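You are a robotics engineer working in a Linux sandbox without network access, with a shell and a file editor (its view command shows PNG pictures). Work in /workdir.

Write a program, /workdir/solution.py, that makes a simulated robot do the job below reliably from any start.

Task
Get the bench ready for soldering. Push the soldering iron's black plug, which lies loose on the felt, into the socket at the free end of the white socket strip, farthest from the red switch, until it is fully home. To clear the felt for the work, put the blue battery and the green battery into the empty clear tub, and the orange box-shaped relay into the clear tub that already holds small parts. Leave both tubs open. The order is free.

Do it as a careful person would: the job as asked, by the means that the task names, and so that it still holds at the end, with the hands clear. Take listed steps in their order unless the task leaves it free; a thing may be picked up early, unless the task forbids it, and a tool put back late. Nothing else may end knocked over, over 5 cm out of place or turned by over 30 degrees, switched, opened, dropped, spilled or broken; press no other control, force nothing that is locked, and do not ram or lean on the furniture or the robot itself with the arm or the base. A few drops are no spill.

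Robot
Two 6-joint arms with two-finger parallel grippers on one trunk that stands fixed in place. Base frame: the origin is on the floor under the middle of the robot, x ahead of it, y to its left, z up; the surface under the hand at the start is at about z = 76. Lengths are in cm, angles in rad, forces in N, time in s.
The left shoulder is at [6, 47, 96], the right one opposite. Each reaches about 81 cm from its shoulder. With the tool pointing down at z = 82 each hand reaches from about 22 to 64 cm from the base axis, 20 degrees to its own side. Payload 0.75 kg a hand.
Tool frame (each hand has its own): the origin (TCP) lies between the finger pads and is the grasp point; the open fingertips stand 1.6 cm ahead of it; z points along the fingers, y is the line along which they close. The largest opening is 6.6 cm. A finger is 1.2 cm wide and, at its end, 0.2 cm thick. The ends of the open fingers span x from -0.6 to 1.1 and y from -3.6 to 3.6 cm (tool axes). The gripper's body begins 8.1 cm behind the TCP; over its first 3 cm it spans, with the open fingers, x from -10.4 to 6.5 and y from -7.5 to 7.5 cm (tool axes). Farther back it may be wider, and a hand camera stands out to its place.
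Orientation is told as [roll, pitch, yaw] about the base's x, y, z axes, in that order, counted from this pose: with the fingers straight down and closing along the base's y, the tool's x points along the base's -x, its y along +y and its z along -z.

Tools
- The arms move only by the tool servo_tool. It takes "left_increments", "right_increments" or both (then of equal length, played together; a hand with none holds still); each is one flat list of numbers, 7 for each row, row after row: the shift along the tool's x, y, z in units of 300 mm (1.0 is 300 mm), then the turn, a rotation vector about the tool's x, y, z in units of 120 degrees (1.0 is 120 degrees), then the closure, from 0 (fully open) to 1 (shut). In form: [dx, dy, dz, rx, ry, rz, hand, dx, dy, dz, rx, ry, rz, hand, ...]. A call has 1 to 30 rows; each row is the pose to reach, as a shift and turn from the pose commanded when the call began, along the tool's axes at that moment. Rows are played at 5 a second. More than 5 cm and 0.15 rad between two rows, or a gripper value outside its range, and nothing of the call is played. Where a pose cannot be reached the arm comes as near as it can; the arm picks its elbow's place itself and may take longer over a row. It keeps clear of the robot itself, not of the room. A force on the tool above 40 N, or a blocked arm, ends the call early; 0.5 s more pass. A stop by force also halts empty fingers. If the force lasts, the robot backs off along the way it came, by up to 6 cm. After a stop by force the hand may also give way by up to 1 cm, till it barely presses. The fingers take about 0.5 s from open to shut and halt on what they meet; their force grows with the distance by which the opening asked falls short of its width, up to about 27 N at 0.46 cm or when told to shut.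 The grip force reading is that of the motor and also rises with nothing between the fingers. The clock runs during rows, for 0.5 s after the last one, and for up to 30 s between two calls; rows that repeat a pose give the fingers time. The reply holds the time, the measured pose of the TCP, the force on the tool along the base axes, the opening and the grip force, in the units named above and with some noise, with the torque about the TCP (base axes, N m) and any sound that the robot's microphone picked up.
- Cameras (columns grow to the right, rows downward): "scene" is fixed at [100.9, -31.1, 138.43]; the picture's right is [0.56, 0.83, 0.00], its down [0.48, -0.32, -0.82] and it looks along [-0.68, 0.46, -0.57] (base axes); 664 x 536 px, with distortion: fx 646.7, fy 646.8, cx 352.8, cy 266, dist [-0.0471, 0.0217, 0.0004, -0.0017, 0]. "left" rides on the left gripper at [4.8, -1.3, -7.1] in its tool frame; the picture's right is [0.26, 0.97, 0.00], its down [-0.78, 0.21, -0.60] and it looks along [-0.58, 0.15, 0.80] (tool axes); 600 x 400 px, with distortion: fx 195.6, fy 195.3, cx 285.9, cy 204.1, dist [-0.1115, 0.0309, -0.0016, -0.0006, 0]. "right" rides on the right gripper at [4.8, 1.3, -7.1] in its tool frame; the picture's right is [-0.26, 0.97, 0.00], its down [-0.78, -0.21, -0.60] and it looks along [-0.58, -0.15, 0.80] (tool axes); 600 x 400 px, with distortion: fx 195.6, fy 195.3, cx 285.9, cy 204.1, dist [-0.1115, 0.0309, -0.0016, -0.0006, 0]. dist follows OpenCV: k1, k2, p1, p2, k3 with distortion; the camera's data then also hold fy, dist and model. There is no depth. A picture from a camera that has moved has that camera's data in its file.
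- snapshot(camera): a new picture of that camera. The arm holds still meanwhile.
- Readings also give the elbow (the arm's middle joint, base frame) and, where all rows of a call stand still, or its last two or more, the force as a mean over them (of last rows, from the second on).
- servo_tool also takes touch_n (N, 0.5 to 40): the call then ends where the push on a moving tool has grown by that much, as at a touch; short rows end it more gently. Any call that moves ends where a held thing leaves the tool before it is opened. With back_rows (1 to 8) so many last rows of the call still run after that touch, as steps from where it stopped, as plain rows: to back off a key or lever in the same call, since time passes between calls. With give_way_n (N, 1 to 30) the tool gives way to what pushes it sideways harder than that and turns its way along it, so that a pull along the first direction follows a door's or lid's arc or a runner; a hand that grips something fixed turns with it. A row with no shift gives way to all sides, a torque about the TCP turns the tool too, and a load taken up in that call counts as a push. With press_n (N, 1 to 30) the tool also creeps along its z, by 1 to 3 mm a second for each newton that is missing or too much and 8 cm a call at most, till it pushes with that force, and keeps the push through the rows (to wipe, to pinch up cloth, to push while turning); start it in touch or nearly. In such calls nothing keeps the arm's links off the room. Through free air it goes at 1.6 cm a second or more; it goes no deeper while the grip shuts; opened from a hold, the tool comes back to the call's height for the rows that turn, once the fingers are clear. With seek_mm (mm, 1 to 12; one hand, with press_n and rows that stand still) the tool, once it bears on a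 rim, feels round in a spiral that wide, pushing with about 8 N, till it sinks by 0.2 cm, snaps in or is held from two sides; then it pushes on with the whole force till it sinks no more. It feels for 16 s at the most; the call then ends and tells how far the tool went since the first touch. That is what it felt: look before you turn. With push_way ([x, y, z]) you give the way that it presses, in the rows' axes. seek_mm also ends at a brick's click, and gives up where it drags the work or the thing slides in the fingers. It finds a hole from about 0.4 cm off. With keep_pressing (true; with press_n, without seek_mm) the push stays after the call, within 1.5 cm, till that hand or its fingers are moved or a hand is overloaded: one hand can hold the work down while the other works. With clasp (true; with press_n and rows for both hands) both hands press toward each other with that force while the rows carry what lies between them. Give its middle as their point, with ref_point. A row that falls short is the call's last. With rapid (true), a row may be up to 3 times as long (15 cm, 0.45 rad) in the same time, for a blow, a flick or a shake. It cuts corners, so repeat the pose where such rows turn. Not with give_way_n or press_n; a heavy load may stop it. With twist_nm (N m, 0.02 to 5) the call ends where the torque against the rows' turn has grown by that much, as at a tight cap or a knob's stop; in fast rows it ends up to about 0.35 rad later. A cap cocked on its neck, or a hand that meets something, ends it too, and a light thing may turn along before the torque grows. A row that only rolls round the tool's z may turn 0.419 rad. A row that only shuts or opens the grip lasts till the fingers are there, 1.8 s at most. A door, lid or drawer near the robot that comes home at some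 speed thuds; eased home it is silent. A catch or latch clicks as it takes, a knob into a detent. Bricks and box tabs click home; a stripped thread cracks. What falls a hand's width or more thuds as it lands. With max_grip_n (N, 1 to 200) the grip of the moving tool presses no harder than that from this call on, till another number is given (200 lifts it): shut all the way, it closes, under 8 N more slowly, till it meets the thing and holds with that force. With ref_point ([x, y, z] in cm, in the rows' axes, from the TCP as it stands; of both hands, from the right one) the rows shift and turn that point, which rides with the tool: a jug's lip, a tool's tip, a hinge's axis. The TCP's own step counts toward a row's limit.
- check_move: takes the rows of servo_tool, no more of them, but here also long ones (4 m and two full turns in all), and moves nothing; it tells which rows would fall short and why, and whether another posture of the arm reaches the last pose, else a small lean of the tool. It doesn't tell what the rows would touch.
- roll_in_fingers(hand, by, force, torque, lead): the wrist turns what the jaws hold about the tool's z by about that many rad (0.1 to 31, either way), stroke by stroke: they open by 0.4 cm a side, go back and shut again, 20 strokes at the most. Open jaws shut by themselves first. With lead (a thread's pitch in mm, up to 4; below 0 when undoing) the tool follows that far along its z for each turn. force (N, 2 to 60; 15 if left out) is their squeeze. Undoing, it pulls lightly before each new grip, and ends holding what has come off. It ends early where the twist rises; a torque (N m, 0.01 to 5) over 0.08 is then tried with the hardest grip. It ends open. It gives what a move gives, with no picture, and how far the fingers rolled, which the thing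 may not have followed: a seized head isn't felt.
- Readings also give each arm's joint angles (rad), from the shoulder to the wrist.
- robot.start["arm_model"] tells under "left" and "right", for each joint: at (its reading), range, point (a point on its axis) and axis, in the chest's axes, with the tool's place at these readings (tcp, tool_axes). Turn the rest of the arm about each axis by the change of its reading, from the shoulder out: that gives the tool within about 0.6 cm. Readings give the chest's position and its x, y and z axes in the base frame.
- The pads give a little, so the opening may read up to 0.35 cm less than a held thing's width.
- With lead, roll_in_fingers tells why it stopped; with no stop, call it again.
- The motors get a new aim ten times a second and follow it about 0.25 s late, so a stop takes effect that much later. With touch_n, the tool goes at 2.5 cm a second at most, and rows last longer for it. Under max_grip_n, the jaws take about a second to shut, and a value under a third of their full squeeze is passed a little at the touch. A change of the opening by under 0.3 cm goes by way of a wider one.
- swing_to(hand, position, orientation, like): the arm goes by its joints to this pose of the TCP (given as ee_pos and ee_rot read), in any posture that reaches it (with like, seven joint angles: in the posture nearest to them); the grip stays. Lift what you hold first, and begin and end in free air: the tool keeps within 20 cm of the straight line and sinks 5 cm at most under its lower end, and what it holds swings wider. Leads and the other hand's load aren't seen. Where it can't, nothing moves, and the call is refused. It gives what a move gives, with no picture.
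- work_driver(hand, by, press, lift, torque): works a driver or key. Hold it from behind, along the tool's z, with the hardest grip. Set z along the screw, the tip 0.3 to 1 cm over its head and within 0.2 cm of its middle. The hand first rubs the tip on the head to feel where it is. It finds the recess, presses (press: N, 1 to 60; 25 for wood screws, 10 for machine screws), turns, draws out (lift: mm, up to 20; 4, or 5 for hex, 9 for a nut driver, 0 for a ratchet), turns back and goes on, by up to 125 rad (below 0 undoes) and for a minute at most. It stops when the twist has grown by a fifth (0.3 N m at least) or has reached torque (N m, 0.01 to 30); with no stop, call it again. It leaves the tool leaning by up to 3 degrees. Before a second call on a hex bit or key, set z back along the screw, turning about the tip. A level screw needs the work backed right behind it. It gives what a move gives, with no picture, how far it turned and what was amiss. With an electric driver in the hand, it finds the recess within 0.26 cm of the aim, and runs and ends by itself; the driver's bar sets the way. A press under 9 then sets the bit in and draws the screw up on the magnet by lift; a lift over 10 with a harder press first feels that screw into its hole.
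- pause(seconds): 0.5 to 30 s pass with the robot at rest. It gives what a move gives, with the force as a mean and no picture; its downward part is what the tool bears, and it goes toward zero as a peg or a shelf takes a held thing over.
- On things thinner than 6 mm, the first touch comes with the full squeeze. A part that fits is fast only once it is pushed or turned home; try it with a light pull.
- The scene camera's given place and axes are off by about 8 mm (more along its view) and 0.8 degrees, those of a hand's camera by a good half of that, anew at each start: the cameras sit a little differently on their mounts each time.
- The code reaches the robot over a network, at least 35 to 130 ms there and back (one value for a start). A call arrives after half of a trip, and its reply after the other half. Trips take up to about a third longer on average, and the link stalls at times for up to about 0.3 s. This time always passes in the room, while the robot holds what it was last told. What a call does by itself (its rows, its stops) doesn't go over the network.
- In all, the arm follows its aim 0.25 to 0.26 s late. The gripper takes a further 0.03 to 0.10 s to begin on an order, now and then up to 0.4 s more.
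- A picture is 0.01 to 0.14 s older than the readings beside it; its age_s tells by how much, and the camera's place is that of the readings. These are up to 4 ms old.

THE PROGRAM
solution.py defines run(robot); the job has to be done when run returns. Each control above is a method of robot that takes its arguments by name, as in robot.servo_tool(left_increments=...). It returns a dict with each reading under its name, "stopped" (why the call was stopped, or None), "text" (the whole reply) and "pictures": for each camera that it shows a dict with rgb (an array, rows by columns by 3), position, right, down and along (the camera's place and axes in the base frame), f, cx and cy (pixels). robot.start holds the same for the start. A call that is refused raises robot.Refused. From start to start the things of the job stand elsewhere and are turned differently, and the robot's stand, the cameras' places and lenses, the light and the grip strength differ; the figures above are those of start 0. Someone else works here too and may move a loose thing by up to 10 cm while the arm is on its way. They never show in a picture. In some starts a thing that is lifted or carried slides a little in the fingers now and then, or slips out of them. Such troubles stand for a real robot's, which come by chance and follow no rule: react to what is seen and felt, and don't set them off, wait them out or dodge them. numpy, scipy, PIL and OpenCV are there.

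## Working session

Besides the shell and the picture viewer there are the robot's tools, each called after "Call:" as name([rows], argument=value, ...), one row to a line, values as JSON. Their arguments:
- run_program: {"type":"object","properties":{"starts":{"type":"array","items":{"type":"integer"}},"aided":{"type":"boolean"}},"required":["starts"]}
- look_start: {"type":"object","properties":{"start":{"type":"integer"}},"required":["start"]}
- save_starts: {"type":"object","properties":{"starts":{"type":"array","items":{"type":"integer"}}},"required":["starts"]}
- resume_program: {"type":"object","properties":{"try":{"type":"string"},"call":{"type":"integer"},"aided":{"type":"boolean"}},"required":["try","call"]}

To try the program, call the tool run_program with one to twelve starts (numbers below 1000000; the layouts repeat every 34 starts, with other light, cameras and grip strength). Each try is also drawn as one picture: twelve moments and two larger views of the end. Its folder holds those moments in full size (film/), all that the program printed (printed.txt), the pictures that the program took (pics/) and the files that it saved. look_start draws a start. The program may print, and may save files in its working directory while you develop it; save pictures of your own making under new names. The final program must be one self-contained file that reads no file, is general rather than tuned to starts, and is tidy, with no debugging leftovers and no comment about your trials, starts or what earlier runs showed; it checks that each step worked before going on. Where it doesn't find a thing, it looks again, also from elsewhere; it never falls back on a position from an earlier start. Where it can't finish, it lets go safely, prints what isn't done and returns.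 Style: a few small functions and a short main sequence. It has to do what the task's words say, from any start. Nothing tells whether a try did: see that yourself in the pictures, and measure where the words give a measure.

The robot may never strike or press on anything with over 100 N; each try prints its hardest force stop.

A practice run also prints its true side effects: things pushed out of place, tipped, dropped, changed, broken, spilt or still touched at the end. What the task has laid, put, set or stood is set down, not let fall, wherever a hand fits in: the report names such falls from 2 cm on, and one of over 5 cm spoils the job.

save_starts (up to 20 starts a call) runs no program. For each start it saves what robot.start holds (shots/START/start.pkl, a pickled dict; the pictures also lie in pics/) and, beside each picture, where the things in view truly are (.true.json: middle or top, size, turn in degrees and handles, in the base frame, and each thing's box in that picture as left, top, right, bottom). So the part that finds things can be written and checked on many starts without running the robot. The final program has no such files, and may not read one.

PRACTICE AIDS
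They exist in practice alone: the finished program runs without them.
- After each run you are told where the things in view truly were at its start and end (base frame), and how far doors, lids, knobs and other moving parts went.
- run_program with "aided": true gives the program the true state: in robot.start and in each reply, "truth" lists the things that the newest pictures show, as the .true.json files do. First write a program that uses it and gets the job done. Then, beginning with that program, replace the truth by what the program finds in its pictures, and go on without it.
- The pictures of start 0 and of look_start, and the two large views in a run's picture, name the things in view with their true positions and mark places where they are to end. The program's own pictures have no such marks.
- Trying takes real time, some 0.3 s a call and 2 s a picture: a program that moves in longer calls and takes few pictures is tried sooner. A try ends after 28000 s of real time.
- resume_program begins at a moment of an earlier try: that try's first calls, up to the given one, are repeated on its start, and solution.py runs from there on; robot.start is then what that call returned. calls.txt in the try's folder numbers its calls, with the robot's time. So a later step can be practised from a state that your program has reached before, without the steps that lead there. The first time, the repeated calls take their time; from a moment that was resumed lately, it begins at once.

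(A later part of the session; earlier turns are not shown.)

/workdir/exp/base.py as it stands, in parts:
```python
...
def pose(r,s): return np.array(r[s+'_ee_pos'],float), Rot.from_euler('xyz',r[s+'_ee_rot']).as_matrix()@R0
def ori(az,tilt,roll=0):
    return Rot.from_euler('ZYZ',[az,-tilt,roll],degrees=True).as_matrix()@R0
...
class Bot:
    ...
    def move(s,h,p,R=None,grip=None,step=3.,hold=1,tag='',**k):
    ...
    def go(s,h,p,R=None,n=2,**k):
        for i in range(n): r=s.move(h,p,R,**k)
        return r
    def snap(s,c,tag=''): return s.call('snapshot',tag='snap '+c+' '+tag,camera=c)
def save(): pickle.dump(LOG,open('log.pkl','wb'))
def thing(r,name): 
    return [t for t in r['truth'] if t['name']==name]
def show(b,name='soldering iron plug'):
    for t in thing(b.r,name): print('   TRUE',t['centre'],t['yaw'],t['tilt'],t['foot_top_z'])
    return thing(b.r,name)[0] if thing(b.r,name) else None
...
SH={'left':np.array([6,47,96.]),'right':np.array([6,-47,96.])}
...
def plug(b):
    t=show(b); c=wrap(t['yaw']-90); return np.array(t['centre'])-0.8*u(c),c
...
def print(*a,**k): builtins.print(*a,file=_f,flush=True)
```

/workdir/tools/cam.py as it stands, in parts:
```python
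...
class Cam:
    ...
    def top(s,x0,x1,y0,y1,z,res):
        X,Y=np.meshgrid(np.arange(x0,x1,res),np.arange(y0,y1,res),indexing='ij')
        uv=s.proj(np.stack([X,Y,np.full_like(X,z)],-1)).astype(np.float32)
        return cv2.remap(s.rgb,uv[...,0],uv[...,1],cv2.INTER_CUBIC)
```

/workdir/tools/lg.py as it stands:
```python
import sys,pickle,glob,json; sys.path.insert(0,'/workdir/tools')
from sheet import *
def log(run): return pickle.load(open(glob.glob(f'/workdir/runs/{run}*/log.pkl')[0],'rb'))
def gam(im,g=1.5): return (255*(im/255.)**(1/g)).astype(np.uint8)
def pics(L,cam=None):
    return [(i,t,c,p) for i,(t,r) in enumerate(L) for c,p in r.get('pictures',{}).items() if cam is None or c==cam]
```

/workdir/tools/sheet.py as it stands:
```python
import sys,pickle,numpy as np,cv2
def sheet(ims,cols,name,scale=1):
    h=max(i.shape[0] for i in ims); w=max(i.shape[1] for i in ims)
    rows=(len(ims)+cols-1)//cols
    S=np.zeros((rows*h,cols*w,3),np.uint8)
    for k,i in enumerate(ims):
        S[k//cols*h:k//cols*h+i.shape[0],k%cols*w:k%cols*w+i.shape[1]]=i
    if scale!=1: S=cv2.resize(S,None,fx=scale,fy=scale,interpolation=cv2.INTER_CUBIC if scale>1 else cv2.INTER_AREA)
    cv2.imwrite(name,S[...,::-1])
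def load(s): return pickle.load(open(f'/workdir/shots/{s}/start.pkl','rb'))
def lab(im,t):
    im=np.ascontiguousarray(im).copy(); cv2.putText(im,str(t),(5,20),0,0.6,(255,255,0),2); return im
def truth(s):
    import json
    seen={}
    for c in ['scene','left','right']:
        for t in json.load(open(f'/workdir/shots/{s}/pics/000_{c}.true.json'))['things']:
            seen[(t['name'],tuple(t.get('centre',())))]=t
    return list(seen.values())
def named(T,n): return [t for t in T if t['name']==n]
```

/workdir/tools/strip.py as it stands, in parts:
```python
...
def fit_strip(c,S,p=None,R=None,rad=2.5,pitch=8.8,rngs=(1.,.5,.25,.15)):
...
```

```bash
cd /workdir; d=$(ls -d runs/* | tail -1); echo $d; cut -c1-170 $d/dbg.txt
```

```text
runs/006_start19
   TRUE [65.1, 19.4, 83.6] 87.0 1 [81.4, 85.8]
 t 26.8 goal [65.72 18.56 83.17] err [-0.26  0.3  -0.46] [0.2 0.7 0. ] F [-20.9, 10.6, 4.0] w 3.25 None [] 2.2s
   TRUE [65.5, 19.2, 82.1] 90.0 2 [79.9, 84.3]
 t 27.8 goal [65.76 18.66 83.11] err [ 0.02  0.   -0.07] [-0.1 -0.3  0. ] F [-23.4, 11.5, 2.1] w 3.25 None [] 1.9s
   TRUE [65.9, 19.0, 82.4] 90.0 2 [80.2, 84.6]
 t 28.8 goal [65.68 18.66 83.14] err [ 0.13 -0.07 -0.1 ] [0. 0. 0.] F [-13.6, 8.3, 1.0] w 3.25 None [] 1.8s
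   TRUE [65.9, 19.0, 82.4] 90.0 2 [80.2, 84.6]
 t 30.0 goal [65.71 18.59 83.14] err [ 0.07 -0.05 -0.12] [ 0.   0.1 -0. ] F [-0.2, 1.3, 0.9] w 3.25 None [] 3.3s
   TRUE [65.8, 18.9, 82.4] 90.0 2 [80.2, 84.6]
 t 31.0 goal [65.78 18.64 82.62] err [-0.04 -0.1   0.33] [-0.  -0.1  0. ] F [-1.9, 1.7, 3.5] w 3.25 None [] 1.7s
   TRUE [65.8, 18.9, 82.3] 90.0 2 [80.1, 84.5]
 t 32.0 goal [65.78 18.64 82.55] err [ 0.05 -0.13  0.39] [-0.2 -0.4  0. ] F [4.6, -1.7, 5.3] w 3.25 None [] 1.5s
   TRUE [65.9, 18.9, 82.3] 90.0 2 [80.1, 84.5]
 t 33.0 goal [65.78 18.64 82.54] err [ 0.02 -0.06  0.07] [-0.1 -0.2 -0. ] F [-1.2, -0.4, 4.0] w 3.25 None [] 1.8s
   TRUE [65.9, 19.0, 82.0] 90.0 2 [79.8, 84.2]
 t 34.0 goal [65.78 18.64 82.21] err [0.   0.02 0.14] [-0.  -0.1 -0.1] F [1.7, -1.0, 4.8] w 3.25 None [] 2.2s
   TRUE [65.9, 19.0, 81.7] 90.0 2 [79.5, 83.9]
 t 35.0 goal [65.78 18.64 81.95] err [ 0.03 -0.02  0.32] [-0.2 -0.1 -0.1] F [1.5, -2.3, 7.5] w 3.25 None [] 2.6s
   TRUE [65.9, 19.0, 81.6] 90.0 2 [79.4, 83.8]
 t 36.0 goal [65.78 18.64 81.87] err [0.02 0.02 0.26] [-0.2 -0.1  0.2] F [-20.2, 9.1, 8.4] w 3.25 None [] 2.0s
   TRUE [65.9, 19.0, 81.5] 90.0 2 [79.3, 83.7]
 t 37.0 goal [65.78 18.64 81.73] err [ 0.08 -0.03  0.19] [ 0.1 -0.4  0. ] F [-12.8, 7.0, 9.8] w 3.25 None [] 1.8s
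   TRUE [65.9, 19.0, 81.3] 90.0 4 [79.0, 83.6]
 t 38.0 goal [65.78 18.64 81.52] err [ 0.1  -0.02  0.38] [-0.1 -0.3  0.1] F [-16.6, 6.9, 12.4] w 3.25 None [] 1.5s
   TRUE [65.9, 19.0, 81.3] 90.0 4 [79.0, 83.6]
 t 38.9 goal [65.78 18.64 81.5 ] err [ 0.11 -0.02  0.38] [-0.2 -0.2  0. ] F [-19.2, 9.9, 14.6] w 3.25 None [] 1.8s
   TRUE [65.9, 19.0, 81.3] 90.0 4 [79.0, 83.6]
 t 40.0 goal [65.78 18.64 81.48] err [ 0.13 -0.03  0.39] [-0.1 -0.3  0.1] F [-3.9, 2.2, 18.3] w 3.25 None [] 1.4s
   TRUE [65.9, 19.0, 81.3] 90.0 4 [79.0, 83.6]
 t 41.0 goal [65.78 18.64 81.47] err [ 0.14 -0.01  0.38] [-0.2 -0.3 -0. ] F [-4.3, 3.0, 20.2] w 3.25 None [] 2.2s
   TRUE [65.9, 19.0, 81.3] 90.0 4 [79.0, 83.6]
 t 41.9 goal [65.78 18.64 81.45] err [ 0.15 -0.01  0.39] [-0.1 -0.5  0.2] F [-0.2, 1.9, 22.2] w 3.25 None [] 1.8s
   TRUE [65.9, 19.0, 81.3] 90.0 4 [79.0, 83.6]
 t 42.9 goal [65.78 18.64 81.44] err [ 0.14 -0.01  0.41] [-0.3 -0.4 -0.1] F [-10.7, 5.3, 22.0] w 3.25 None [] 1.6s
   TRUE [65.9, 19.0, 81.3] 90.0 4 [79.0, 83.6]
 t 43.9 goal [65.78 18.64 81.45] err [0.15 0.   0.39] [-0.4 -0.3 -0.1] F [-18.5, 9.7, 24.8] w 3.25 None [] 1.4s
   TRUE [66.0, 19.0, 81.3] 90.0 4 [79.0, 83.6]
 t 45.5 goal [65.93 18.64 81.84] err [0.54 1.1  0.04] [ 0.2 -0.1  1.1] F [-12.5, 11.8, 24.2] w 5.83 None [] 2.5s
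   TRUE [66.0, 19.0, 81.3] 90.0 5 [78.9, 83.6]
 t 47.0 goal [62.83 20.17 86.74] err [-1.23 -0.34 -4.9 ] [ 2.3  3.7 -1.1] F [20.0, -8.6, -3.9] w 6.0 None [] 1.5s
 t 48.2 goal [62.83 20.17 86.74] err [-0.66 -0.36 -1.4 ] [ 0.4  1.6 -0.3] F [9.5, -4.1, -7.3] w 5.95 None [] 1.0s
   TRUE [66.0, 19.0, 81.3] 90.0 5 [78.9, 83.6]
```

```bash
cd /workdir; python3 -c "
import sys; sys.path.insert(0,'tools')
from lg import *
L=log('006')
P=pics(L,'left')
sheet([lab(cv2.resize(gam(p['rgb'],1.4)[90:250,190:390],None,fx=2.4,fy=2.4,interpolation=2),i) for i,t,c,p in P[1:]],4,'view/a.png',1)
"
```

```text
(no output)
```

View /workdir/view/a.png

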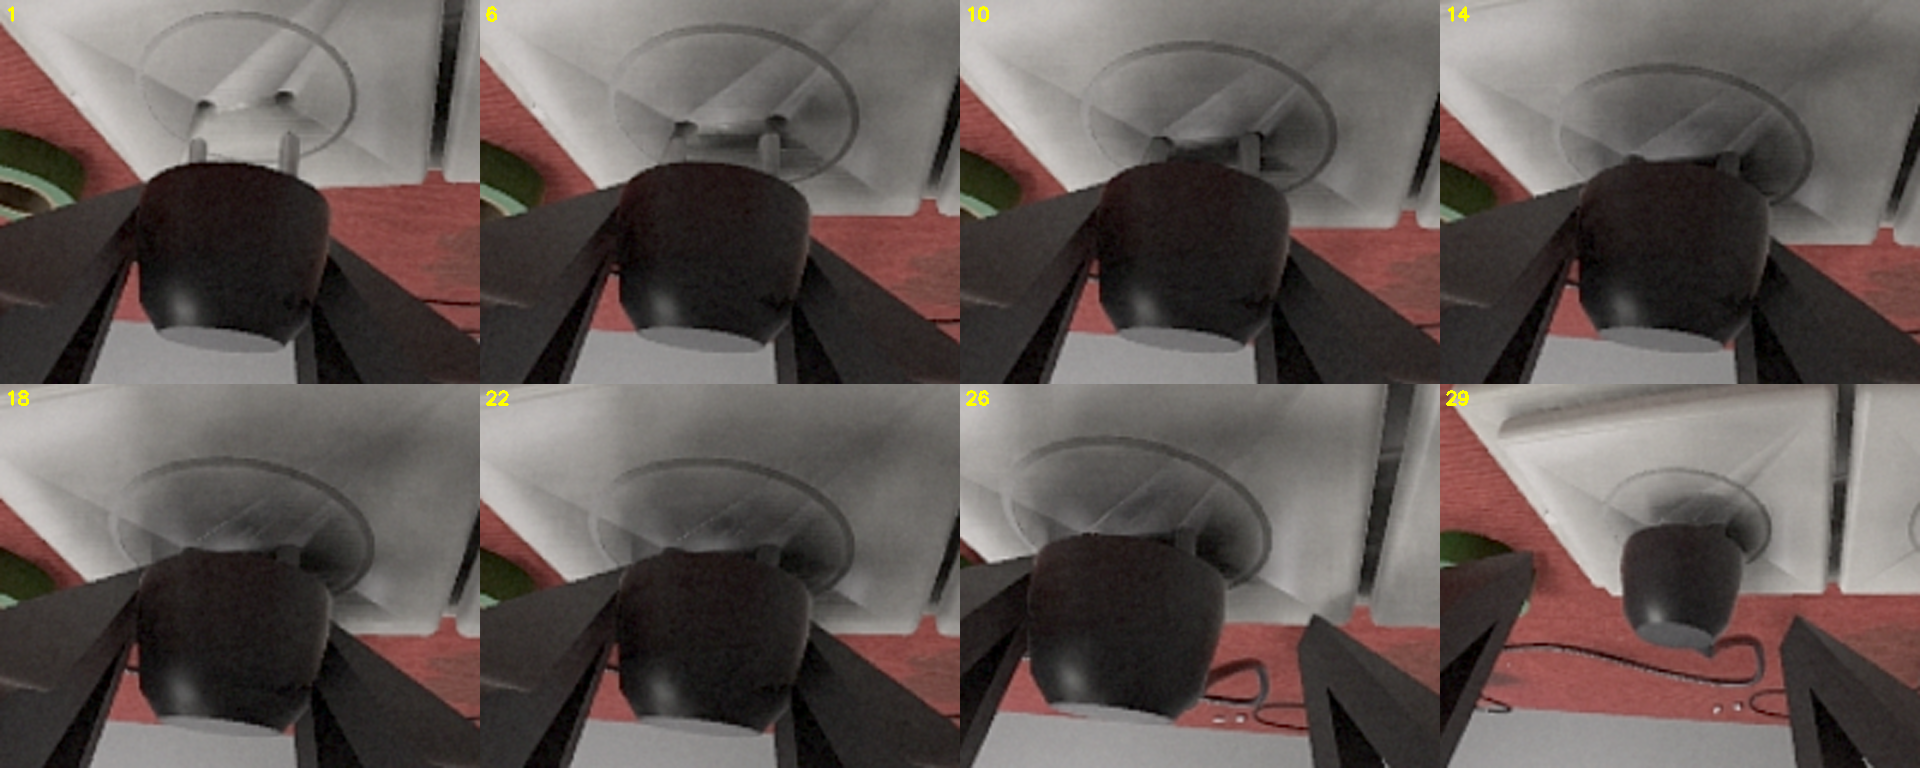

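```bash
cd /workdir; tail -2 runs/006_start19/calls.txt; cat > exp/e5.py <<'E'
def run(robot):
    b=Bot(robot); h='left'; b.grip[h]=1
    try:
        b.snap(h)
        R=ori(-25,35); tip=np.array([65.5,18.65,83.4+.4])
        G=tip-1.6*R[:,2]-0.6*R[:,0]
        b.go(h,G+[0,0,3],R); b.snap(h); b.go(h,G+[0,0,1],R); b.snap(h)
        for i in range(16):
            p,R1=pose(b.r,h)
            b.move(h,[G[0],G[1],p[2]-.5],R); plug(b)
            if i%4==3: b.snap(h)
        b.go(h,p+[-3,1,5],R1); show(b); b.snap(h)
    finally: save()
E
cat exp/base.py exp/e5.py > solution.py
```

```text
54 48.2 s servo_tool
55 48.3 s snapshot
```

Call:
resume_program(try="006_start19", call=55, aided=true)

```text
start 19: the program ran to its end; ended at 71 s after 30 calls; force stops 0; side effects: none; picture: runs/007_start19/film.png
truly, at the start (base frame, cm): soldering iron plug middle [53.1, 9.2, 78.1], turned 83.0 degrees; socket middle [65.0, 19.0, 79.6], turned 90.0 degrees; penlight battery middle [33.3, -6.3, 76.7], turned 121.0 degrees; lidded spare tub middle [41.2, 9.9, 78.7], turned 152.0 degrees; penlight battery middle [51.1, 2.3, 76.7], turned -69.0 degrees; orange power relay middle [38.9, -6.9, 77.0], turned 152.0 degrees; clear parts tub middle [49.0, -11.0, 78.8], turned 90.0 degrees; small yellow transformer middle [46.4, -10.2, 77.0], turned 55.0 degrees; dark green capacitor middle [47.1, -8.5, 77.0], turned 90.0 degrees; blue relay middle [49.1, -11.1, 78.3], turned -128.0 degrees; pale yellow disc capacitor middle [48.5, -8.9, 77.6], turned 109.0 degrees; black capacitor middle [47.3, -13.3, 77.0], turned -145.0 degrees; dark purple capacitor middle [48.1, -10.8, 77.0], turned 140.0 degrees; dark grey inductor middle [48.7, -8.8, 76.9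], turned 90.0 degrees; long black capacitor middle [49.9, -11.5, 77.0], turned 142.0 degrees; red film capacitor middle [50.1, -8.1, 76.7], turned 160.0 degrees
truly, at the end (base frame, cm): soldering iron plug middle [65.8, 19.1, 80.4], turned 90.0 degrees; socket middle [65.0, 19.0, 79.6], turned 90.0 degrees; penlight battery middle [33.3, -6.3, 76.7], turned 121.0 degrees; lidded spare tub middle [41.2, 9.9, 78.7], turned 152.0 degrees; penlight battery middle [51.1, 2.3, 76.7], turned -69.0 degrees; orange power relay middle [38.9, -6.9, 77.0], turned 152.0 degrees; clear parts tub middle [49.0, -11.0, 78.8], turned 90.0 degrees; fume fan plug middle [64.2, 36.6, 80.4], turned -90.0 degrees; insulating tape middle [72.0, 5.0, 76.9], turned 90.0 degrees; black test probe middle [81.5, 30.5, 76.5], turned 0.0 degrees; bench mains switch middle [65.0, 45.1, 79.7], turned to -12.0 degrees (shut -12.0, open 12.0); multimeter dial middle [84.0, 38.0, 79.5], turned to 0.0 degrees (shut 0.0, open 180.0); orange multimeter middle [83.5, 38.0, 78.1], turned 90.0 degrees; fume fan cord middle [52.9, 47.1, 77.0]; red film capacitor middle [50.1, -8.1, 76.7], turned 160.0 degrees; solder wire reel middle [64.8, -8.7, 77.4], turned 70.0 degrees
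truly, parts that move: bench mains switch turns from -12 (shut) to 12 (open) degrees: -12 at the start, -12 to -12 on the way, -12 at the end; multimeter dial turns from 0 (shut) to 180 (open) degrees: 0 at the start, 0 to 0 on the way, 0 at the end
```

```bash
cd /workdir; d=$(ls -d runs/* | tail -1); echo $d; cut -c1-170 $d/dbg.txt | paste - - | sed 's/None.*TRUE//' | cut -c1-200
```

```text
runs/007_start19
 t 49.5 goal [65.11 18.83 88.45] err [ 0.05 -0.11  2.57] [-1.  -1.6 -0.4] F [-23.4, 10.9, -1.7] w 0.0 None [] 2.2s	 t 50.5 goal [65.11 18.83 88.45] err [ 0.02  0.14 -0.01] [-0.   0.1  0.5] F [-21.5, 1
 t 51.6 goal [65.11 18.83 86.45] err [ 0.36 -0.    0.61] [-0.3 -0.9  0.1] F [4.7, -2.8, 5.9] w 0.0 None [] 1.9s	 t 52.5 goal [65.11 18.83 86.45] err [-0.    0.09 -0.12] [ 0.3 -0.1  0.2] F [-5.8, 3.7, 
 t 53.5 goal [65.11 18.83 85.83] err [-0.2  -0.08 -0.31] [ 0.   0.9 -0.2] F [-10.2, 4.7, 3.7] w 0.0  [66.0, 19.0, 81.3] 90.0 5 [78.9, 83.6]
 t 54.5 goal [65.11 18.83 85.02] err [ 0.13 -0.23  0.39] [-0.5 -0.4 -0.2] F [3.7, -2.6, 5.8] w 0.0  [66.0, 19.0, 81.3] 90.0 5 [78.9, 83.6]
 t 55.5 goal [65.11 18.83 84.91] err [ 0.13 -0.12  0.37] [-0.2 -0.5  0. ] F [5.6, -3.5, 7.3] w 0.0  [66.0, 19.0, 81.2] 90.0 6 [78.9, 83.6]
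 t 56.5 goal [65.11 18.83 84.78] err [ 0.16 -0.14  0.46] [-0.3 -0.9 -0.1] F [5.5, -4.1, 8.6] w 0.0  [66.0, 19.0, 81.2] 90.0 6 [78.8, 83.6]
 t 57.5 goal [65.11 18.83 84.74] err [0.11 0.01 0.31] [ 0.1 -0.6  0. ] F [5.3, -4.1, 9.6] w 0.0  [65.9, 19.1, 81.1] 90.0 6 [78.7, 83.4]
 t 58.5 goal [65.11 18.83 84.55] err [-0.01 -0.03  0.43] [-0.1 -0.1  0. ] F [-16.8, 7.1, 11.0] w 0.0  [65.9, 19.1, 81.0] 90.0 3 [78.7, 83.3]
 t 59.5 goal [65.11 18.83 84.48] err [ 0.01 -0.03  0.42] [-0.1 -0.2  0.1] F [-8.5, 2.8, 13.5] w 0.0  [65.9, 19.1, 80.9] 90.0 3 [78.6, 83.2]
 t 60.4 goal [65.11 18.83 84.4 ] err [ 0.06 -0.18  0.44] [-0.4 -0.1 -0.1] F [-15.1, 5.4, 14.0] w 0.0  [65.9, 19.0, 80.9] 90.0 4 [78.6, 83.2]
 t 61.5 goal [65.11 18.83 84.34] err [ 0.1  -0.22  0.47] [-0.4 -0.3 -0.1] F [-8.2, 1.8, 17.9] w 0.0  [65.9, 19.0, 80.8] 90.0 4 [78.5, 83.2]
 t 62.5 goal [65.11 18.83 84.31] err [ 0.13 -0.22  0.48] [-0.2 -0.5  0. ] F [2.1, -2.3, 21.0] w 0.0  [65.9, 19.0, 80.8] 90.0 5 [78.5, 83.2]
 t 63.4 goal [65.11 18.83 84.29] err [ 0.18 -0.23  0.46] [-0.4 -0.9  0. ] F [6.2, -7.2, 23.0] w 0.0  [66.0, 19.0, 80.8] 90.0 6 [78.4, 83.2]
 t 64.4 goal [65.11 18.83 84.25] err [-0.   -0.24  0.39] [-0.2 -0.4 -0.5] F [0.1, -5.3, 21.6] w 0.0  [65.9, 19.0, 80.7] 90.0 4 [78.4, 83.0]
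 t 65.4 goal [65.11 18.83 84.14] err [-0.08 -0.1   0.19] [ 0.   0.  -0.3] F [-12.3, 2.3, 21.9] w 0.0  [65.8, 19.1, 80.4] 90.0 1 [78.2, 82.6]
 t 66.4 goal [65.11 18.83 83.83] err [-0.05 -0.09  0.48] [-0.3  0.1  0.4] F [-6.6, -0.7, 26.7] w 0.0  [65.8, 19.1, 80.4] 90.0 2 [78.2, 82.6]
 t 67.5 goal [65.11 18.83 83.81] err [ 0.02 -0.1   0.45] [-0.4 -0.3  0.3] F [-10.4, -1.3, 32.9] w 0.0  [65.9, 19.0, 80.4] 90.0 2 [78.2, 82.6]
 t 68.5 goal [65.11 18.83 83.76] err [ 0.03 -0.1   0.5 ] [-0.3 -0.4  0.2] F [-16.1, 1.9, 34.0] w 0.0  [65.9, 19.0, 80.4] 90.0 2 [78.2, 82.6]
 t 69.7 goal [62.13 19.73 89.26] err [-0.78  1.66 -7.39] [3.9 6.  0.1] F [19.8, -10.5, -4.0] w 0.0 None [] 4.6s	 t 71.1 goal [62.13 19.73 89.26] err [-0.34  0.6  -1.3 ] [1.1 1.8 0.3] F [-1.7, 2.2, -9.
   TRUE [65.8, 19.1, 80.4] 90.0 1 [78.3, 82.6]	
```

```bash
cd /workdir
cat > exp/e6.py <<'E'
def run(robot):
    b=Bot(robot); rng=np.random.default_rng(1)
    S=np.array(thing(b.r,'socket')[0]['centre']); S[2]=80
    try:
      for h,N in (('left',34),('right',14)):
        pic=robot.start['pictures'][h]; p,R=pose(robot.start,h)
        Rc=R.T@np.array([pic['right'],pic['down'],pic['along']]).T; tc=R.T@(pic['position']-p)
        poses=[]
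        while len(poses)<N:
            P=rng.uniform([42,-8,85],[68,32,102]); az=rng.uniform(-110,110); lean=rng.uniform(-5,48); roll=rng.choice([0,0,rng.uniform(-60,60)])
            R=ori(az,lean,roll)
            if np.linalg.norm(P-20*R[:,2]-SH[h])>56.5: continue
            if abs(az-(-30 if h=='left' else 45))>75: continue
            C=(np.array([S,S+[0,8.8,0]])-(P+R@tc))@(R@Rc); uv=C[:,:2]/C[:,2:]*185+[286,204]
            if C[:,2].min()<5 or np.linalg.norm(C[0])>(24 if h=='left' else 29) or uv[:,1].min()<45 or uv[:,1].max()>(145 if h=='left' else 160) or abs(uv[:,0]-290).max()>200: continue
            poses.append((P,az,lean,roll))
        poses.sort(key=lambda q:q[1]+q[3])
        if h=='left' and p[1]>40: b.go(h,[25,40,108],ori(0,0),n=1)
        b.go(h,[45,15,100] if h=='left' else [45,-5,100],ori(poses[0][1]/2,0),n=1)
        for k,(P,az,lean,roll) in enumerate(poses):
            b.go(h,P+[0,0,1],ori(az,lean,roll),n=1,hold=2); b.snap(h,'cal')
        b.go(h,[48,20,95] if h=='left' else [45,-25,95],ori(0,0),n=2)
        for g in (0,.2,.4,.6,.8,1,0):
            b.move(h,*pose(b.r,h),grip=g,hold=3); b.snap(h,'grip')
        if h=='left': b.go(h,[30,35,105],ori(-25,0),n=1)
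    finally: save()
E
cat exp/base.py exp/e6.py > solution.py
```

```text
(no output)
```

Call:
run_program(starts=[8,10,3,21], aided=true)

```text
start 8: the program ran to its end; ended at 131 s after 131 calls; force stops 0; side effects: none; picture: runs/008_start8/film.png
truly, at the start (base frame, cm): soldering iron plug middle [54.2, -3.0, 78.1], turned 140.0 degrees; socket middle [65.0, 14.0, 79.6], turned 90.0 degrees; penlight battery middle [43.6, 2.3, 76.7], turned 26.0 degrees; lidded spare tub middle [52.1, 23.0, 78.7], turned 124.0 degrees; penlight battery middle [57.9, 10.0, 76.7], turned 60.0 degrees; orange power relay middle [40.8, -34.1, 77.0], turned 138.0 degrees; clear parts tub middle [49.0, -16.0, 78.8], turned 90.0 degrees; small yellow transformer middle [46.4, -15.2, 77.0], turned 55.0 degrees; blue relay middle [49.1, -16.1, 78.3], turned -128.0 degrees; dark green capacitor middle [47.1, -13.5, 77.0], turned 90.0 degrees; pale yellow disc capacitor middle [48.5, -13.9, 77.6], turned 109.0 degrees; black capacitor middle [47.3, -18.3, 77.0], turned -145.0 degrees; dark purple capacitor middle [48.1, -15.8, 77.0], turned 140.0 degrees; long black capacitor middle [49.9, -16.5, 77.0], turned 142.0 degrees; red film capacitor middle [50.1, -13.1, 76.7], turned 160.0 degrees; black transistor middle [49.0, -18.8, 76.6], turned 140.0 degrees
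truly, at the end (base frame, cm): soldering iron plug middle [54.2, -3.0, 78.1], turned 140.0 degrees; socket middle [65.0, 14.0, 79.6], turned 90.0 degrees; penlight battery middle [43.6, 2.3, 76.7], turned 26.0 degrees; lidded spare tub middle [52.1, 23.0, 78.7], turned 124.0 degrees; penlight battery middle [57.9, 10.0, 76.7], turned 60.0 degrees; orange power relay middle [40.8, -34.1, 77.0], turned 138.0 degrees; clear parts tub middle [49.0, -16.0, 78.8], turned 90.0 degrees; blue relay middle [49.1, -16.1, 78.3], turned -128.0 degrees; black capacitor middle [47.3, -18.3, 77.0], turned -145.0 degrees; black transistor middle [49.0, -18.8, 76.6], turned 140.0 degrees; grey box fuse middle [50.1, -19.0, 76.6], turned 70.0 degrees; long black capacitor middle [49.9, -16.5, 77.0], turned 142.0 degrees; dark purple capacitor middle [48.1, -15.8, 77.0], turned 140.0 degrees; small yellow capacitor middle [51.1, -17.9, 76.6], turned 97.0 degrees; small yellow transformer middle [46.4, -15.2, 77.0], turned 55.0 degrees; small black capacitor middle [50.9, -16.8, 76.9], turned 86.0 degrees
truly, parts that move: bench mains switch turns from -12 (shut) to 12 (open) degrees: -12 at the start, -12 to -12 on the way, -12 at the end; multimeter dial turns from 0 (shut) to 180 (open) degrees: 0 at the start, 0 to 0 on the way, 0 at the end; fume fan vanes turns from 0 (shut) to 180 (open) degrees: -0 at the start, -0 to -0 on the way, -0 at the end

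start 10: the program ran to its end; ended at 124 s after 131 calls; force stops 0; side effects: none; picture: runs/008_start10/film.png
truly, at the start (base frame, cm): soldering iron plug middle [47.6, -2.1, 78.1], turned -53.0 degrees; socket middle [65.0, 14.0, 79.6], turned 90.0 degrees; penlight battery middle [37.4, -9.7, 76.7], turned -76.0 degrees; lidded spare tub middle [34.0, 9.4, 78.7], turned -146.0 degrees; penlight battery middle [50.6, 21.2, 76.7], turned 169.0 degrees; orange power relay middle [32.5, -29.9, 77.0], turned 89.0 degrees; clear parts tub middle [49.0, -16.0, 78.8], turned 90.0 degrees; small yellow transformer middle [46.4, -15.2, 77.0], turned 55.0 degrees; blue relay middle [49.1, -16.1, 78.3], turned -128.0 degrees; dark green capacitor middle [47.1, -13.5, 77.0], turned 90.0 degrees; black capacitor middle [47.3, -18.3, 77.0], turned -145.0 degrees; pale yellow disc capacitor middle [48.5, -13.9, 77.6], turned 109.0 degrees; dark purple capacitor middle [48.1, -15.8, 77.0], turned 140.0 degrees; dark grey inductor middle [48.7, -13.8, 76.9], turned 90.0 degrees; black transistor middle [49.0, -18.8, 76.6], turned 140.0 degrees; long black capacitor middle [49.9, -16.5, 77.0], turned 142.0 degrees
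truly, at the end (base frame, cm): soldering iron plug middle [47.6, -2.1, 78.1], turned -53.0 degrees; socket middle [65.0, 14.0, 79.6], turned 90.0 degrees; penlight battery middle [37.4, -9.7, 76.7], turned -76.0 degrees; lidded spare tub middle [34.0, 9.4, 78.7], turned -146.0 degrees; penlight battery middle [50.6, 21.2, 76.7], turned 169.0 degrees; orange power relay middle [32.5, -29.9, 77.0], turned 89.0 degrees; clear parts tub middle [49.0, -16.0, 78.8], turned 90.0 degrees; blue relay middle [49.1, -16.1, 78.3], turned -128.0 degrees; black capacitor middle [47.3, -18.3, 77.0], turned -145.0 degrees; black transistor middle [49.0, -18.8, 76.6], turned 140.0 degrees; grey box fuse middle [50.1, -19.0, 76.6], turned 70.0 degrees; dark purple capacitor middle [48.1, -15.8, 77.0], turned 140.0 degrees; long black capacitor middle [49.9, -16.5, 77.0], turned 142.0 degrees; small yellow transformer middle [46.4, -15.2, 77.0], turned 55.0 degrees; small yellow capacitor middle [51.1, -17.9, 76.6], turned 97.0 degrees; small black capacitor middle [50.9, -16.8, 76.9], turned 86.0 degrees
truly, parts that move: bench mains switch turns from -12 (shut) to 12 (open) degrees: -12 at the start, -12 to -12 on the way, -12 at the end; multimeter dial turns from 0 (shut) to 180 (open) degrees: 0 at the start, 0 to 0 on the way, 0 at the end; fume fan speed dial turns from 0 (shut) to 120 (open) degrees: 0 at the start, 0 to 0 on the way, 0 at the end; fume fan vanes turns from 0 (shut) to 180 (open) degrees: -0 at the start, -0 to -0 on the way, -0 at the end

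start 3: the program ran to its end; ended at 142 s after 131 calls; force stops 0; side effects: none; picture: runs/008_start3/film.png
truly, at the start (base frame, cm): soldering iron plug middle [45.9, -2.4, 78.1], turned 77.0 degrees; socket middle [65.0, 19.0, 79.6], turned 90.0 degrees; penlight battery middle [34.1, 1.0, 76.7], turned -17.0 degrees; lidded spare tub middle [33.8, 13.7, 78.7], turned -159.0 degrees; penlight battery middle [52.4, 22.8, 76.7], turned 142.0 degrees; orange power relay middle [41.2, -34.3, 77.0], turned 103.0 degrees; clear parts tub middle [49.0, -11.0, 78.8], turned 90.0 degrees; blue relay middle [49.1, -11.1, 78.3], turned -128.0 degrees; black capacitor middle [47.3, -13.3, 77.0], turned -145.0 degrees; pale yellow disc capacitor middle [48.5, -8.9, 77.6], turned 109.0 degrees; dark purple capacitor middle [48.1, -10.8, 77.0], turned 140.0 degrees; long black capacitor middle [49.9, -11.5, 77.0], turned 142.0 degrees; small black capacitor middle [50.9, -11.8, 76.9], turned 86.0 degrees; small yellow capacitor middle [51.1, -12.9, 76.6], turned 97.0 degrees; black flux brush middle [56.9, -22.8, 76.4], turned 93.0 degrees; cross screwdriver middle [35.0, -45.0, 77.5], turned 90.0 degrees
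truly, at the end (base frame, cm): soldering iron plug middle [45.9, -2.4, 78.1], turned 77.0 degrees; socket middle [65.0, 19.0, 79.6], turned 90.0 degrees; penlight battery middle [34.1, 1.0, 76.7], turned -17.0 degrees; lidded spare tub middle [33.8, 13.7, 78.7], turned -159.0 degrees; penlight battery middle [52.4, 22.8, 76.7], turned 142.0 degrees; orange power relay middle [41.2, -34.3, 77.0], turned 103.0 degrees; clear parts tub middle [49.0, -11.0, 78.8], turned 90.0 degrees; black capacitor middle [47.3, -13.3, 77.0], turned -145.0 degrees; blue relay middle [49.1, -11.1, 78.3], turned -128.0 degrees; black flux brush middle [56.9, -22.8, 76.4], turned 93.0 degrees; small yellow capacitor middle [51.1, -12.9, 76.6], turned 97.0 degrees; long black capacitor middle [49.9, -11.5, 77.0], turned 142.0 degrees; dark purple capacitor middle [48.1, -10.8, 77.0], turned 140.0 degrees; small black capacitor middle [50.9, -11.8, 76.9], turned 86.0 degrees; small yellow transformer middle [46.4, -10.2, 77.0], turned 55.0 degrees; pale yellow disc capacitor middle [48.5, -8.9, 77.6], turned 109.0 degrees
truly, parts that move: bench mains switch turns from -12 (shut) to 12 (open) degrees: -12 at the start, -12 to -12 on the way, -12 at the end; multimeter dial turns from 0 (shut) to 180 (open) degrees: 0 at the start, 0 to 0 on the way, 0 at the end; fume fan speed dial turns from 0 (shut) to 120 (open) degrees: 0 at the start, 0 to 0 on the way, 0 at the end; fume fan vanes turns from 0 (shut) to 180 (open) degrees: -0 at the start, -0 to -0 on the way, -0 at the end

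start 21: the program ran to its end; ended at 142 s after 131 calls; force stops 0; side effects: none; picture: runs/008_start21/film.png
truly, at the start (base frame, cm): soldering iron plug middle [58.5, 8.2, 78.1], turned 151.0 degrees; socket middle [65.0, 19.0, 79.6], turned 90.0 degrees; penlight battery middle [49.5, -0.7, 76.7], turned -169.0 degrees; lidded spare tub middle [34.5, 8.0, 78.7], turned 32.0 degrees; penlight battery middle [57.0, 22.7, 76.7], turned 162.0 degrees; orange power relay middle [32.2, -16.1, 77.0], turned 171.0 degrees; clear parts tub middle [49.0, -11.0, 78.8], turned 90.0 degrees; small yellow transformer middle [46.4, -10.2, 77.0], turned 55.0 degrees; dark green capacitor middle [47.1, -8.5, 77.0], turned 90.0 degrees; blue relay middle [49.1, -11.1, 78.3], turned -128.0 degrees; pale yellow disc capacitor middle [48.5, -8.9, 77.6], turned 109.0 degrees; black capacitor middle [47.3, -13.3, 77.0], turned -145.0 degrees; dark purple capacitor middle [48.1, -10.8, 77.0], turned 140.0 degrees; long black capacitor middle [49.9, -11.5, 77.0], turned 142.0 degrees; black transistor middle [49.0, -13.8, 76.6], turned 140.0 degrees; small black capacitor middle [50.9, -11.8, 76.9], turned 86.0 degrees
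truly, at the end (base frame, cm): soldering iron plug middle [58.5, 8.2, 78.1], turned 151.0 degrees; socket middle [65.0, 19.0, 79.6], turned 90.0 degrees; penlight battery middle [49.5, -0.7, 76.7], turned -169.0 degrees; lidded spare tub middle [34.5, 8.0, 78.7], turned 32.0 degrees; penlight battery middle [57.0, 22.7, 76.7], turned 162.0 degrees; orange power relay middle [32.2, -16.1, 77.0], turned 171.0 degrees; clear parts tub middle [49.0, -11.0, 78.8], turned 90.0 degrees; black capacitor middle [47.3, -13.3, 77.0], turned -145.0 degrees; black transistor middle [49.0, -13.8, 76.6], turned 140.0 degrees; grey box fuse middle [50.1, -14.0, 76.6], turned 70.0 degrees; blue relay middle [49.1, -11.1, 78.3], turned -128.0 degrees; black flux brush middle [56.9, -22.8, 76.4], turned 93.0 degrees; small yellow capacitor middle [51.1, -12.9, 76.6], turned 97.0 degrees; long black capacitor middle [49.9, -11.5, 77.0], turned 142.0 degrees; small black capacitor middle [50.9, -11.8, 76.9], turned 86.0 degrees; dark purple capacitor middle [48.1, -10.8, 77.0], turned 140.0 degrees
truly, parts that move: bench mains switch turns from -12 (shut) to 12 (open) degrees: -12 at the start, -12 to -12 on the way, -12 at the end; multimeter dial turns from 0 (shut) to 180 (open) degrees: 0 at the start, 0 to 0 on the way, 0 at the end; fume fan speed dial turns from 0 (shut) to 120 (open) degrees: 0 at the start, 0 to 0 on the way, 0 at the end; fume fan vanes turns from 0 (shut) to 180 (open) degrees: -0 at the start, -0 to -0 on the way, -0 at the end
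```

```bash
cd /workdir; cat >> tools/strip.py <<'E'
def find_rings(c,S):
    res=.1; x0,y0=S[0]-8,S[1]-8
    im=c.top(x0,x0+16,y0,y0+25,80,res).astype(np.float32); g=im.mean(2)
    cl=cv2.morphologyEx(g,cv2.MORPH_CLOSE,cv2.getStructuringElement(cv2.MORPH_ELLIPSE,(7,7)))
    white=(im.max(2)-im.min(2)<.3*im.max(2))&(g>50)
    r=np.clip((cl-g)/(cl+1),0,.08)*white; r=cv2.GaussianBlur(r,(0,0),1)
    best=None
    for rad in (2.2,2.3,2.4,2.5,2.6,2.7):
      for el in (.9,1,1.1):
       for ang in ((0,) if el==1 else (0,45)):
        k=np.zeros((71,71),np.float32); cv2.ellipse(k,(35,35),(int(rad*10*el**.5+.5),int(rad*10/el**.5+.5)),ang,0,360,1,1); k/=k.sum()
        k=cv2.GaussianBlur(k,(0,0),.7)-cv2.GaussianBlur(k,(0,0),3.5)
        m=cv2.filter2D(r,-1,k); best=m if best is None else np.maximum(best,m)
    a=best[45:115,45:115]; i,j=np.unravel_index(a.argmax(),a.shape); A=np.array([x0+(i+45)*res,y0+(j+45)*res,80])
    b=best[max(0,i+45-13):i+45+13,j+45+76:j+45+100]; i2,j2=np.unravel_index(b.argmax(),b.shape); B=np.array([x0+(max(0,i+32)+i2)*res,y0+(j+121+j2)*res,80])
    return A,B,a.max(),b.max()
def strip_pose(c,S):
    A,B,sa,sb=find_rings(c,S)
    Q=Rot.from_euler('z',np.pi/2-np.arctan2(B[1]-A[1],B[0]-A[0])).as_matrix(); sc=8.8/np.linalg.norm(B-A)
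    return fit_strip(c,S,np.array(S)+sc*Q@(c.p-A),Q@c.R,rad=2.475,rngs=(.5,.3,.2,.15))
E
cat > tools/cal1.py <<'E'
from lg import *; from strip import *
np.set_printoptions(precision=2,suppress=True,linewidth=150)
out={}
for s in (8,10,3,21):
    L=log('008_start%d'%s); S=named(L[0][1]['truth'],'socket')[0]['centre'][:2]+[80]
    D=[]
    for i,t,h,pic in pics(L):
        if not t.endswith('cal'): continue
        c=Cam(pic)
        try: p,R,e,n,k=strip_pose(c,S)
        except Exception as ex: print(ex); continue
        r=L[i-1][1]
        D.append(dict(h=h,i=i,p=p,R=R,e=e,n=n,k=k,cp=c.p,cR=c.R,q=r[h+'_joint angles'],tcp=np.array(r[h+'_ee_pos']),rot=r[h+'_ee_rot'],F=r[h+'_ft_force'],T=r[h+'_torque'],qprev=L[i-3][1].get(h+'_joint angles')))
    out[s]=(D,L[0][1]['arm_model'],S)
pickle.dump(out,open('/workdir/view/cal1.pkl','wb'))
E
cd tools; python3 cal1.py; python3 -c "
from lg import *; from strip import *
np.set_printoptions(precision=2,suppress=True,linewidth=150)
out=pickle.load(open('/workdir/view/cal1.pkl','rb'))
for s in out:
  print(s)
  for d in [d for d in out[s][0] if d['k']>105 and d['e']<.14][::(1 if s==8 else 4)]:
    t2=d['p']+d['R']@d['cR'].T@(d['tcp']-d['cp'])
    print(d['h'][0],d['tcp'].round(0),np.array(d['q'])[[0,1,3,4,5,6]],t2-d['tcp'],np.degrees(Rot.from_matrix(d['R']@d['cR'].T).as_rotvec()).round(1),round(d['e'],2),d['k'])
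"
```

```text
need at least one array to concatenate
need at least one array to concatenate
8
l [66. 26. 90.] [ 0.23  0.81  0.95  0.42  0.97 -0.82] [-0.68 -0.41  0.36] [ 1.2 -1.1 -0.8] 0.08 125
l [63. 23. 87.] [ 0.3   0.72  1.22  0.4   0.75 -0.74] [-0.72 -0.47  0.33] [ 1.2 -1.2 -0.9] 0.08 107
l [58. 13. 94.] [ 0.55  0.7   0.97  0.1   1.02 -0.28] [-0.61 -0.47  0.34] [ 0.8 -1.8 -0.9] 0.07 134
l [68. 26. 88.] [ 0.21  0.77  1.17  0.69  0.66 -1.03] [-0.85 -0.47  0.29] [ 1.3 -1.  -1. ] 0.11 119
l [55. 16. 92.] [ 0.52  0.5   1.44  0.21  0.65 -0.37] [-0.71 -0.48  0.28] [ 0.9 -1.7 -1.2] 0.08 130
l [64. 25. 88.] [ 0.27  0.67  1.35  0.6   0.54 -0.88] [-0.83 -0.52  0.29] [ 1.2 -1.2 -1.1] 0.09 116
l [58. 19. 95.] [ 0.71  0.59  1.28 -0.85  0.99  0.4 ] [-0.69 -1.08  0.3 ] [ 1.1 -1.8 -1.8] 0.07 135
l [66. 27. 89.] [ 0.22  0.67  1.34  0.69  0.51 -0.97] [-0.88 -0.58  0.32] [ 1.3 -1.  -1.1] 0.1 115
l [56. 18. 93.] [ 0.5   0.49  1.41  0.1   0.73 -0.22] [-0.64 -0.53  0.29] [ 1.  -1.8 -1.2] 0.08 127
l [61. 21. 93.] [ 0.41  0.6   1.23  0.16  0.8  -0.3 ] [-0.65 -0.59  0.35] [ 1.2 -1.7 -1. ] 0.07 126
l [61. 19. 89.] [ 0.44  0.6   1.43  0.18  0.43 -0.25] [-0.76 -0.65  0.34] [ 1.1 -1.6 -1.3] 0.07 127
l [61. 22. 92.] [ 0.4   0.68  1.06  0.06  1.01 -0.17] [-0.54 -0.59  0.41] [ 1.2 -1.8 -0.9] 0.07 125
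l [64. 28. 89.] [ 0.26  0.58  1.46  0.39  0.46 -0.55] [-0.77 -0.67  0.43] [ 1.3 -1.2 -1.2] 0.08 115
l [58. 20. 94.] [ 0.38  0.56  1.24  0.34  0.93 -0.25] [-0.5  -0.43  0.34] [ 1.2 -1.7 -0.7] 0.08 124
l [65. 28. 92.] [ 0.28  0.68  1.09  0.1   0.89 -0.18] [-0.51 -0.67  0.57] [ 1.5 -1.3 -0.9] 0.08 126
l [60. 13. 90.] [ 0.61  0.66  1.32 -0.38  0.44  0.5 ] [-0.79 -0.79  0.39] [ 1.  -1.9 -1.6] 0.08 143
l [64. 23. 91.] [ 0.41  0.69  1.11 -0.04  0.83  0.07] [-0.5  -0.69  0.49] [ 1.2 -1.8 -1.1] 0.07 129
l [57. 14. 92.] [ 0.62  0.67  1.1  -0.16  0.94  0.35] [-0.48 -0.64  0.46] [ 1.  -2.1 -1.2] 0.08 142
l [56. 22. 92.] [ 0.49  0.4   1.64 -0.24  0.46  0.36] [-0.7  -0.79  0.45] [ 1.3 -1.8 -1.4] 0.08 126
l [61. 15. 94.] [ 0.6   0.6   1.29 -0.46  0.55  0.65] [-0.75 -0.85  0.44] [ 1.2 -2.  -1.5] 0.07 130
l [58. 17. 92.] [ 0.64  0.54  1.5  -0.8   0.5   1.07] [-0.7  -0.95  0.46] [ 1.1 -1.7 -1.8] 0.07 142
l [63. 14. 91.] [ 0.65  0.75  1.14 -0.72  0.66  1.06] [-0.64 -0.97  0.53] [ 1.3 -1.9 -1.5] 0.07 130
l [60. 18. 91.] [ 0.62  0.62  1.33 -0.65  0.67  0.99] [-0.56 -0.95  0.55] [ 1.3 -1.9 -1.6] 0.07 138
l [62. 14. 93.] [ 0.65  0.76  0.98 -0.51  0.89  0.87] [-0.49 -0.9   0.59] [ 1.4 -2.1 -1.2] 0.08 143
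l [58. 16. 92.] [ 0.65  0.62  1.25 -0.54  0.82  0.94] [-0.44 -0.88  0.58] [ 1.3 -1.9 -1.5] 0.06 143
l [57. 26. 91.] [ 0.52  0.41  1.77 -1.09  0.44  1.45] [-0.66 -1.16  0.56] [ 1.5 -1.3 -1.6] 0.06 126
l [59. 13. 98.] [ 0.67  0.61  1.07 -0.41  0.88  0.89] [-0.52 -0.81  0.55] [ 1.4 -2.2 -1. ] 0.07 141
l [61. 21. 94.] [ 0.54  0.63  1.15 -0.41  0.91  0.81] [-0.34 -0.85  0.64] [ 1.5 -1.9 -1.3] 0.08 127
l [58. 14. 92.] [ 0.76  0.67  1.25 -0.83  0.85  1.34] [-0.49 -1.03  0.56] [ 1.4 -2.1 -1.5] 0.07 143
l [57. 13. 93.] [ 0.76  0.76  0.97 -0.64  1.15  1.25] [-0.25 -0.94  0.68] [ 1.6 -2.1 -1.2] 0.06 138
l [53. 21. 88.] [ 0.75  0.61  1.49 -0.93  1.    1.74] [-0.2  -1.09  0.67] [ 1.5 -1.6 -1.9] 0.1 137
l [57. 15. 94.] [ 0.77  0.76  0.98 -0.77  1.23  1.49] [-0.2  -1.03  0.75] [ 1.6 -2.  -1.3] 0.06 136
10
l [66. 26. 90.] [ 0.23  0.81  0.94  0.41  0.98 -0.82] [-0.36 -0.24 -0.71] [ 5.   0.6 -2.5] 0.11 117
l [65. 25. 88.] [ 0.27  0.67  1.34  0.58  0.54 -0.86] [-0.57 -0.77 -0.8 ] [ 4.1 -0.  -3.9] 0.11 120
l [61. 21. 93.] [ 0.41  0.6   1.22  0.16  0.81 -0.31] [-0.31 -0.1  -0.6 ] [ 4.9 -0.8 -2.3] 0.09 126
l [58. 20. 95.] [ 0.38  0.56  1.22  0.33  0.94 -0.25] [-0.44  0.04 -0.85] [ 4.9 -0.9 -2.4] 0.1 126
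l [61. 14. 94.] [ 0.61  0.59  1.29 -0.46  0.56  0.67] [-0.1  -0.25 -0.17] [ 5.  -1.8 -1.5] 0.06 133
l [62. 14. 93.] [ 0.65  0.74  1.   -0.5   0.87  0.87] [-0.08 -0.07  0.17] [ 5.1 -2.  -0.7] 0.07 139
l [61. 21. 94.] [ 0.54  0.63  1.15 -0.41  0.92  0.81] [-0.06  0.01  0.2 ] [ 5.3 -1.4 -1. ] 0.09 123
l [54. 21. 88.] [ 0.75  0.61  1.48 -0.94  1.01  1.74] [ 0.26 -0.48  0.93] [ 4.9 -3.  -1.6] 0.09 142
3
l [61. 29. 92.] [ 0.1   0.64  1.29  0.85  1.02 -1.54] [ 0.07 -0.28 -0.07] [-1.2  1.   2. ] 0.1 117
l [56. 19. 90.] [ 0.49  0.52  1.42  0.12  0.72 -0.23] [ 0.26 -0.16 -0.2 ] [-1.4 -0.2  2.2] 0.08 130
l [62. 22. 93.] [ 0.4   0.68  1.05  0.07  1.01 -0.17] [ 0.19 -0.18 -0.23] [-1.2 -0.7  2.4] 0.08 125
l [64. 23. 89.] [ 0.4   0.73  1.09 -0.03  0.83  0.06] [ 0.28 -0.12 -0.14] [-1.4 -0.6  2.3] 0.09 131
l [58. 17. 94.] [ 0.64  0.49  1.5  -0.82  0.51  1.08] [ 0.3  -0.05 -0.12] [-1.9 -0.6  1.6] 0.09 138
l [57. 29. 93.] [ 0.45  0.36  1.66 -0.57  0.58  0.89] [ 0.32 -0.08 -0.08] [-1.3 -0.9  2.2] 0.08 122
l [61. 18. 98.] [ 0.63  0.69  0.94 -0.52  1.11  0.99] [ 0.24 -0.06 -0.16] [-1.1 -1.3  2.1] 0.07 134
l [62. 26. 94.] [ 0.46  0.67  1.05 -0.35  1.09  0.87] [ 0.32  0.06 -0.15] [-1.  -1.2  2.3] 0.08 117
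21
l [59. 25. 92.] [ 0.23  0.68  1.09  0.5   1.19 -1.28] [ 0.31 -0.07  0.51] [-0.6  0.4  0.1] 0.09 134
l [55. 25. 91.] [ 0.31  0.35  1.85  1.02  0.37 -1.32] [0.34 0.23 0.41] [-0.6  0.5  0.5] 0.08 121
l [56. 18. 91.] [ 0.49  0.52  1.41  0.12  0.72 -0.23] [0.29 0.19 0.3 ] [-0.6  1.   0.2] 0.08 141
l [62. 22. 93.] [ 0.4   0.67  1.06  0.07  1.   -0.18] [0.21 0.07 0.31] [-0.6  0.8  0.1] 0.08 138
l [64. 23. 89.] [ 0.41  0.74  1.08 -0.04  0.84  0.07] [0.23 0.23 0.27] [-0.8  0.9  0.1] 0.09 135
l [58. 17. 94.] [ 0.64  0.48  1.52 -0.83  0.5   1.08] [0.13 0.52 0.16] [-0.3  1.   0.7] 0.07 141
l [58. 29. 93.] [ 0.44  0.37  1.66 -0.56  0.58  0.88] [0.07 0.41 0.23] [-0.6  1.2  0.7] 0.09 129
l [61. 18. 98.] [ 0.63  0.67  0.97 -0.52  1.1   0.99] [0.04 0.31 0.14] [-0.7  1.3  0.2] 0.06 142
l [64. 22. 88.] [ 0.59  0.8   1.1  -0.76  0.91  1.32] [0.08 0.41 0.15] [-0.7  1.3  0.6] 0.1 126
```

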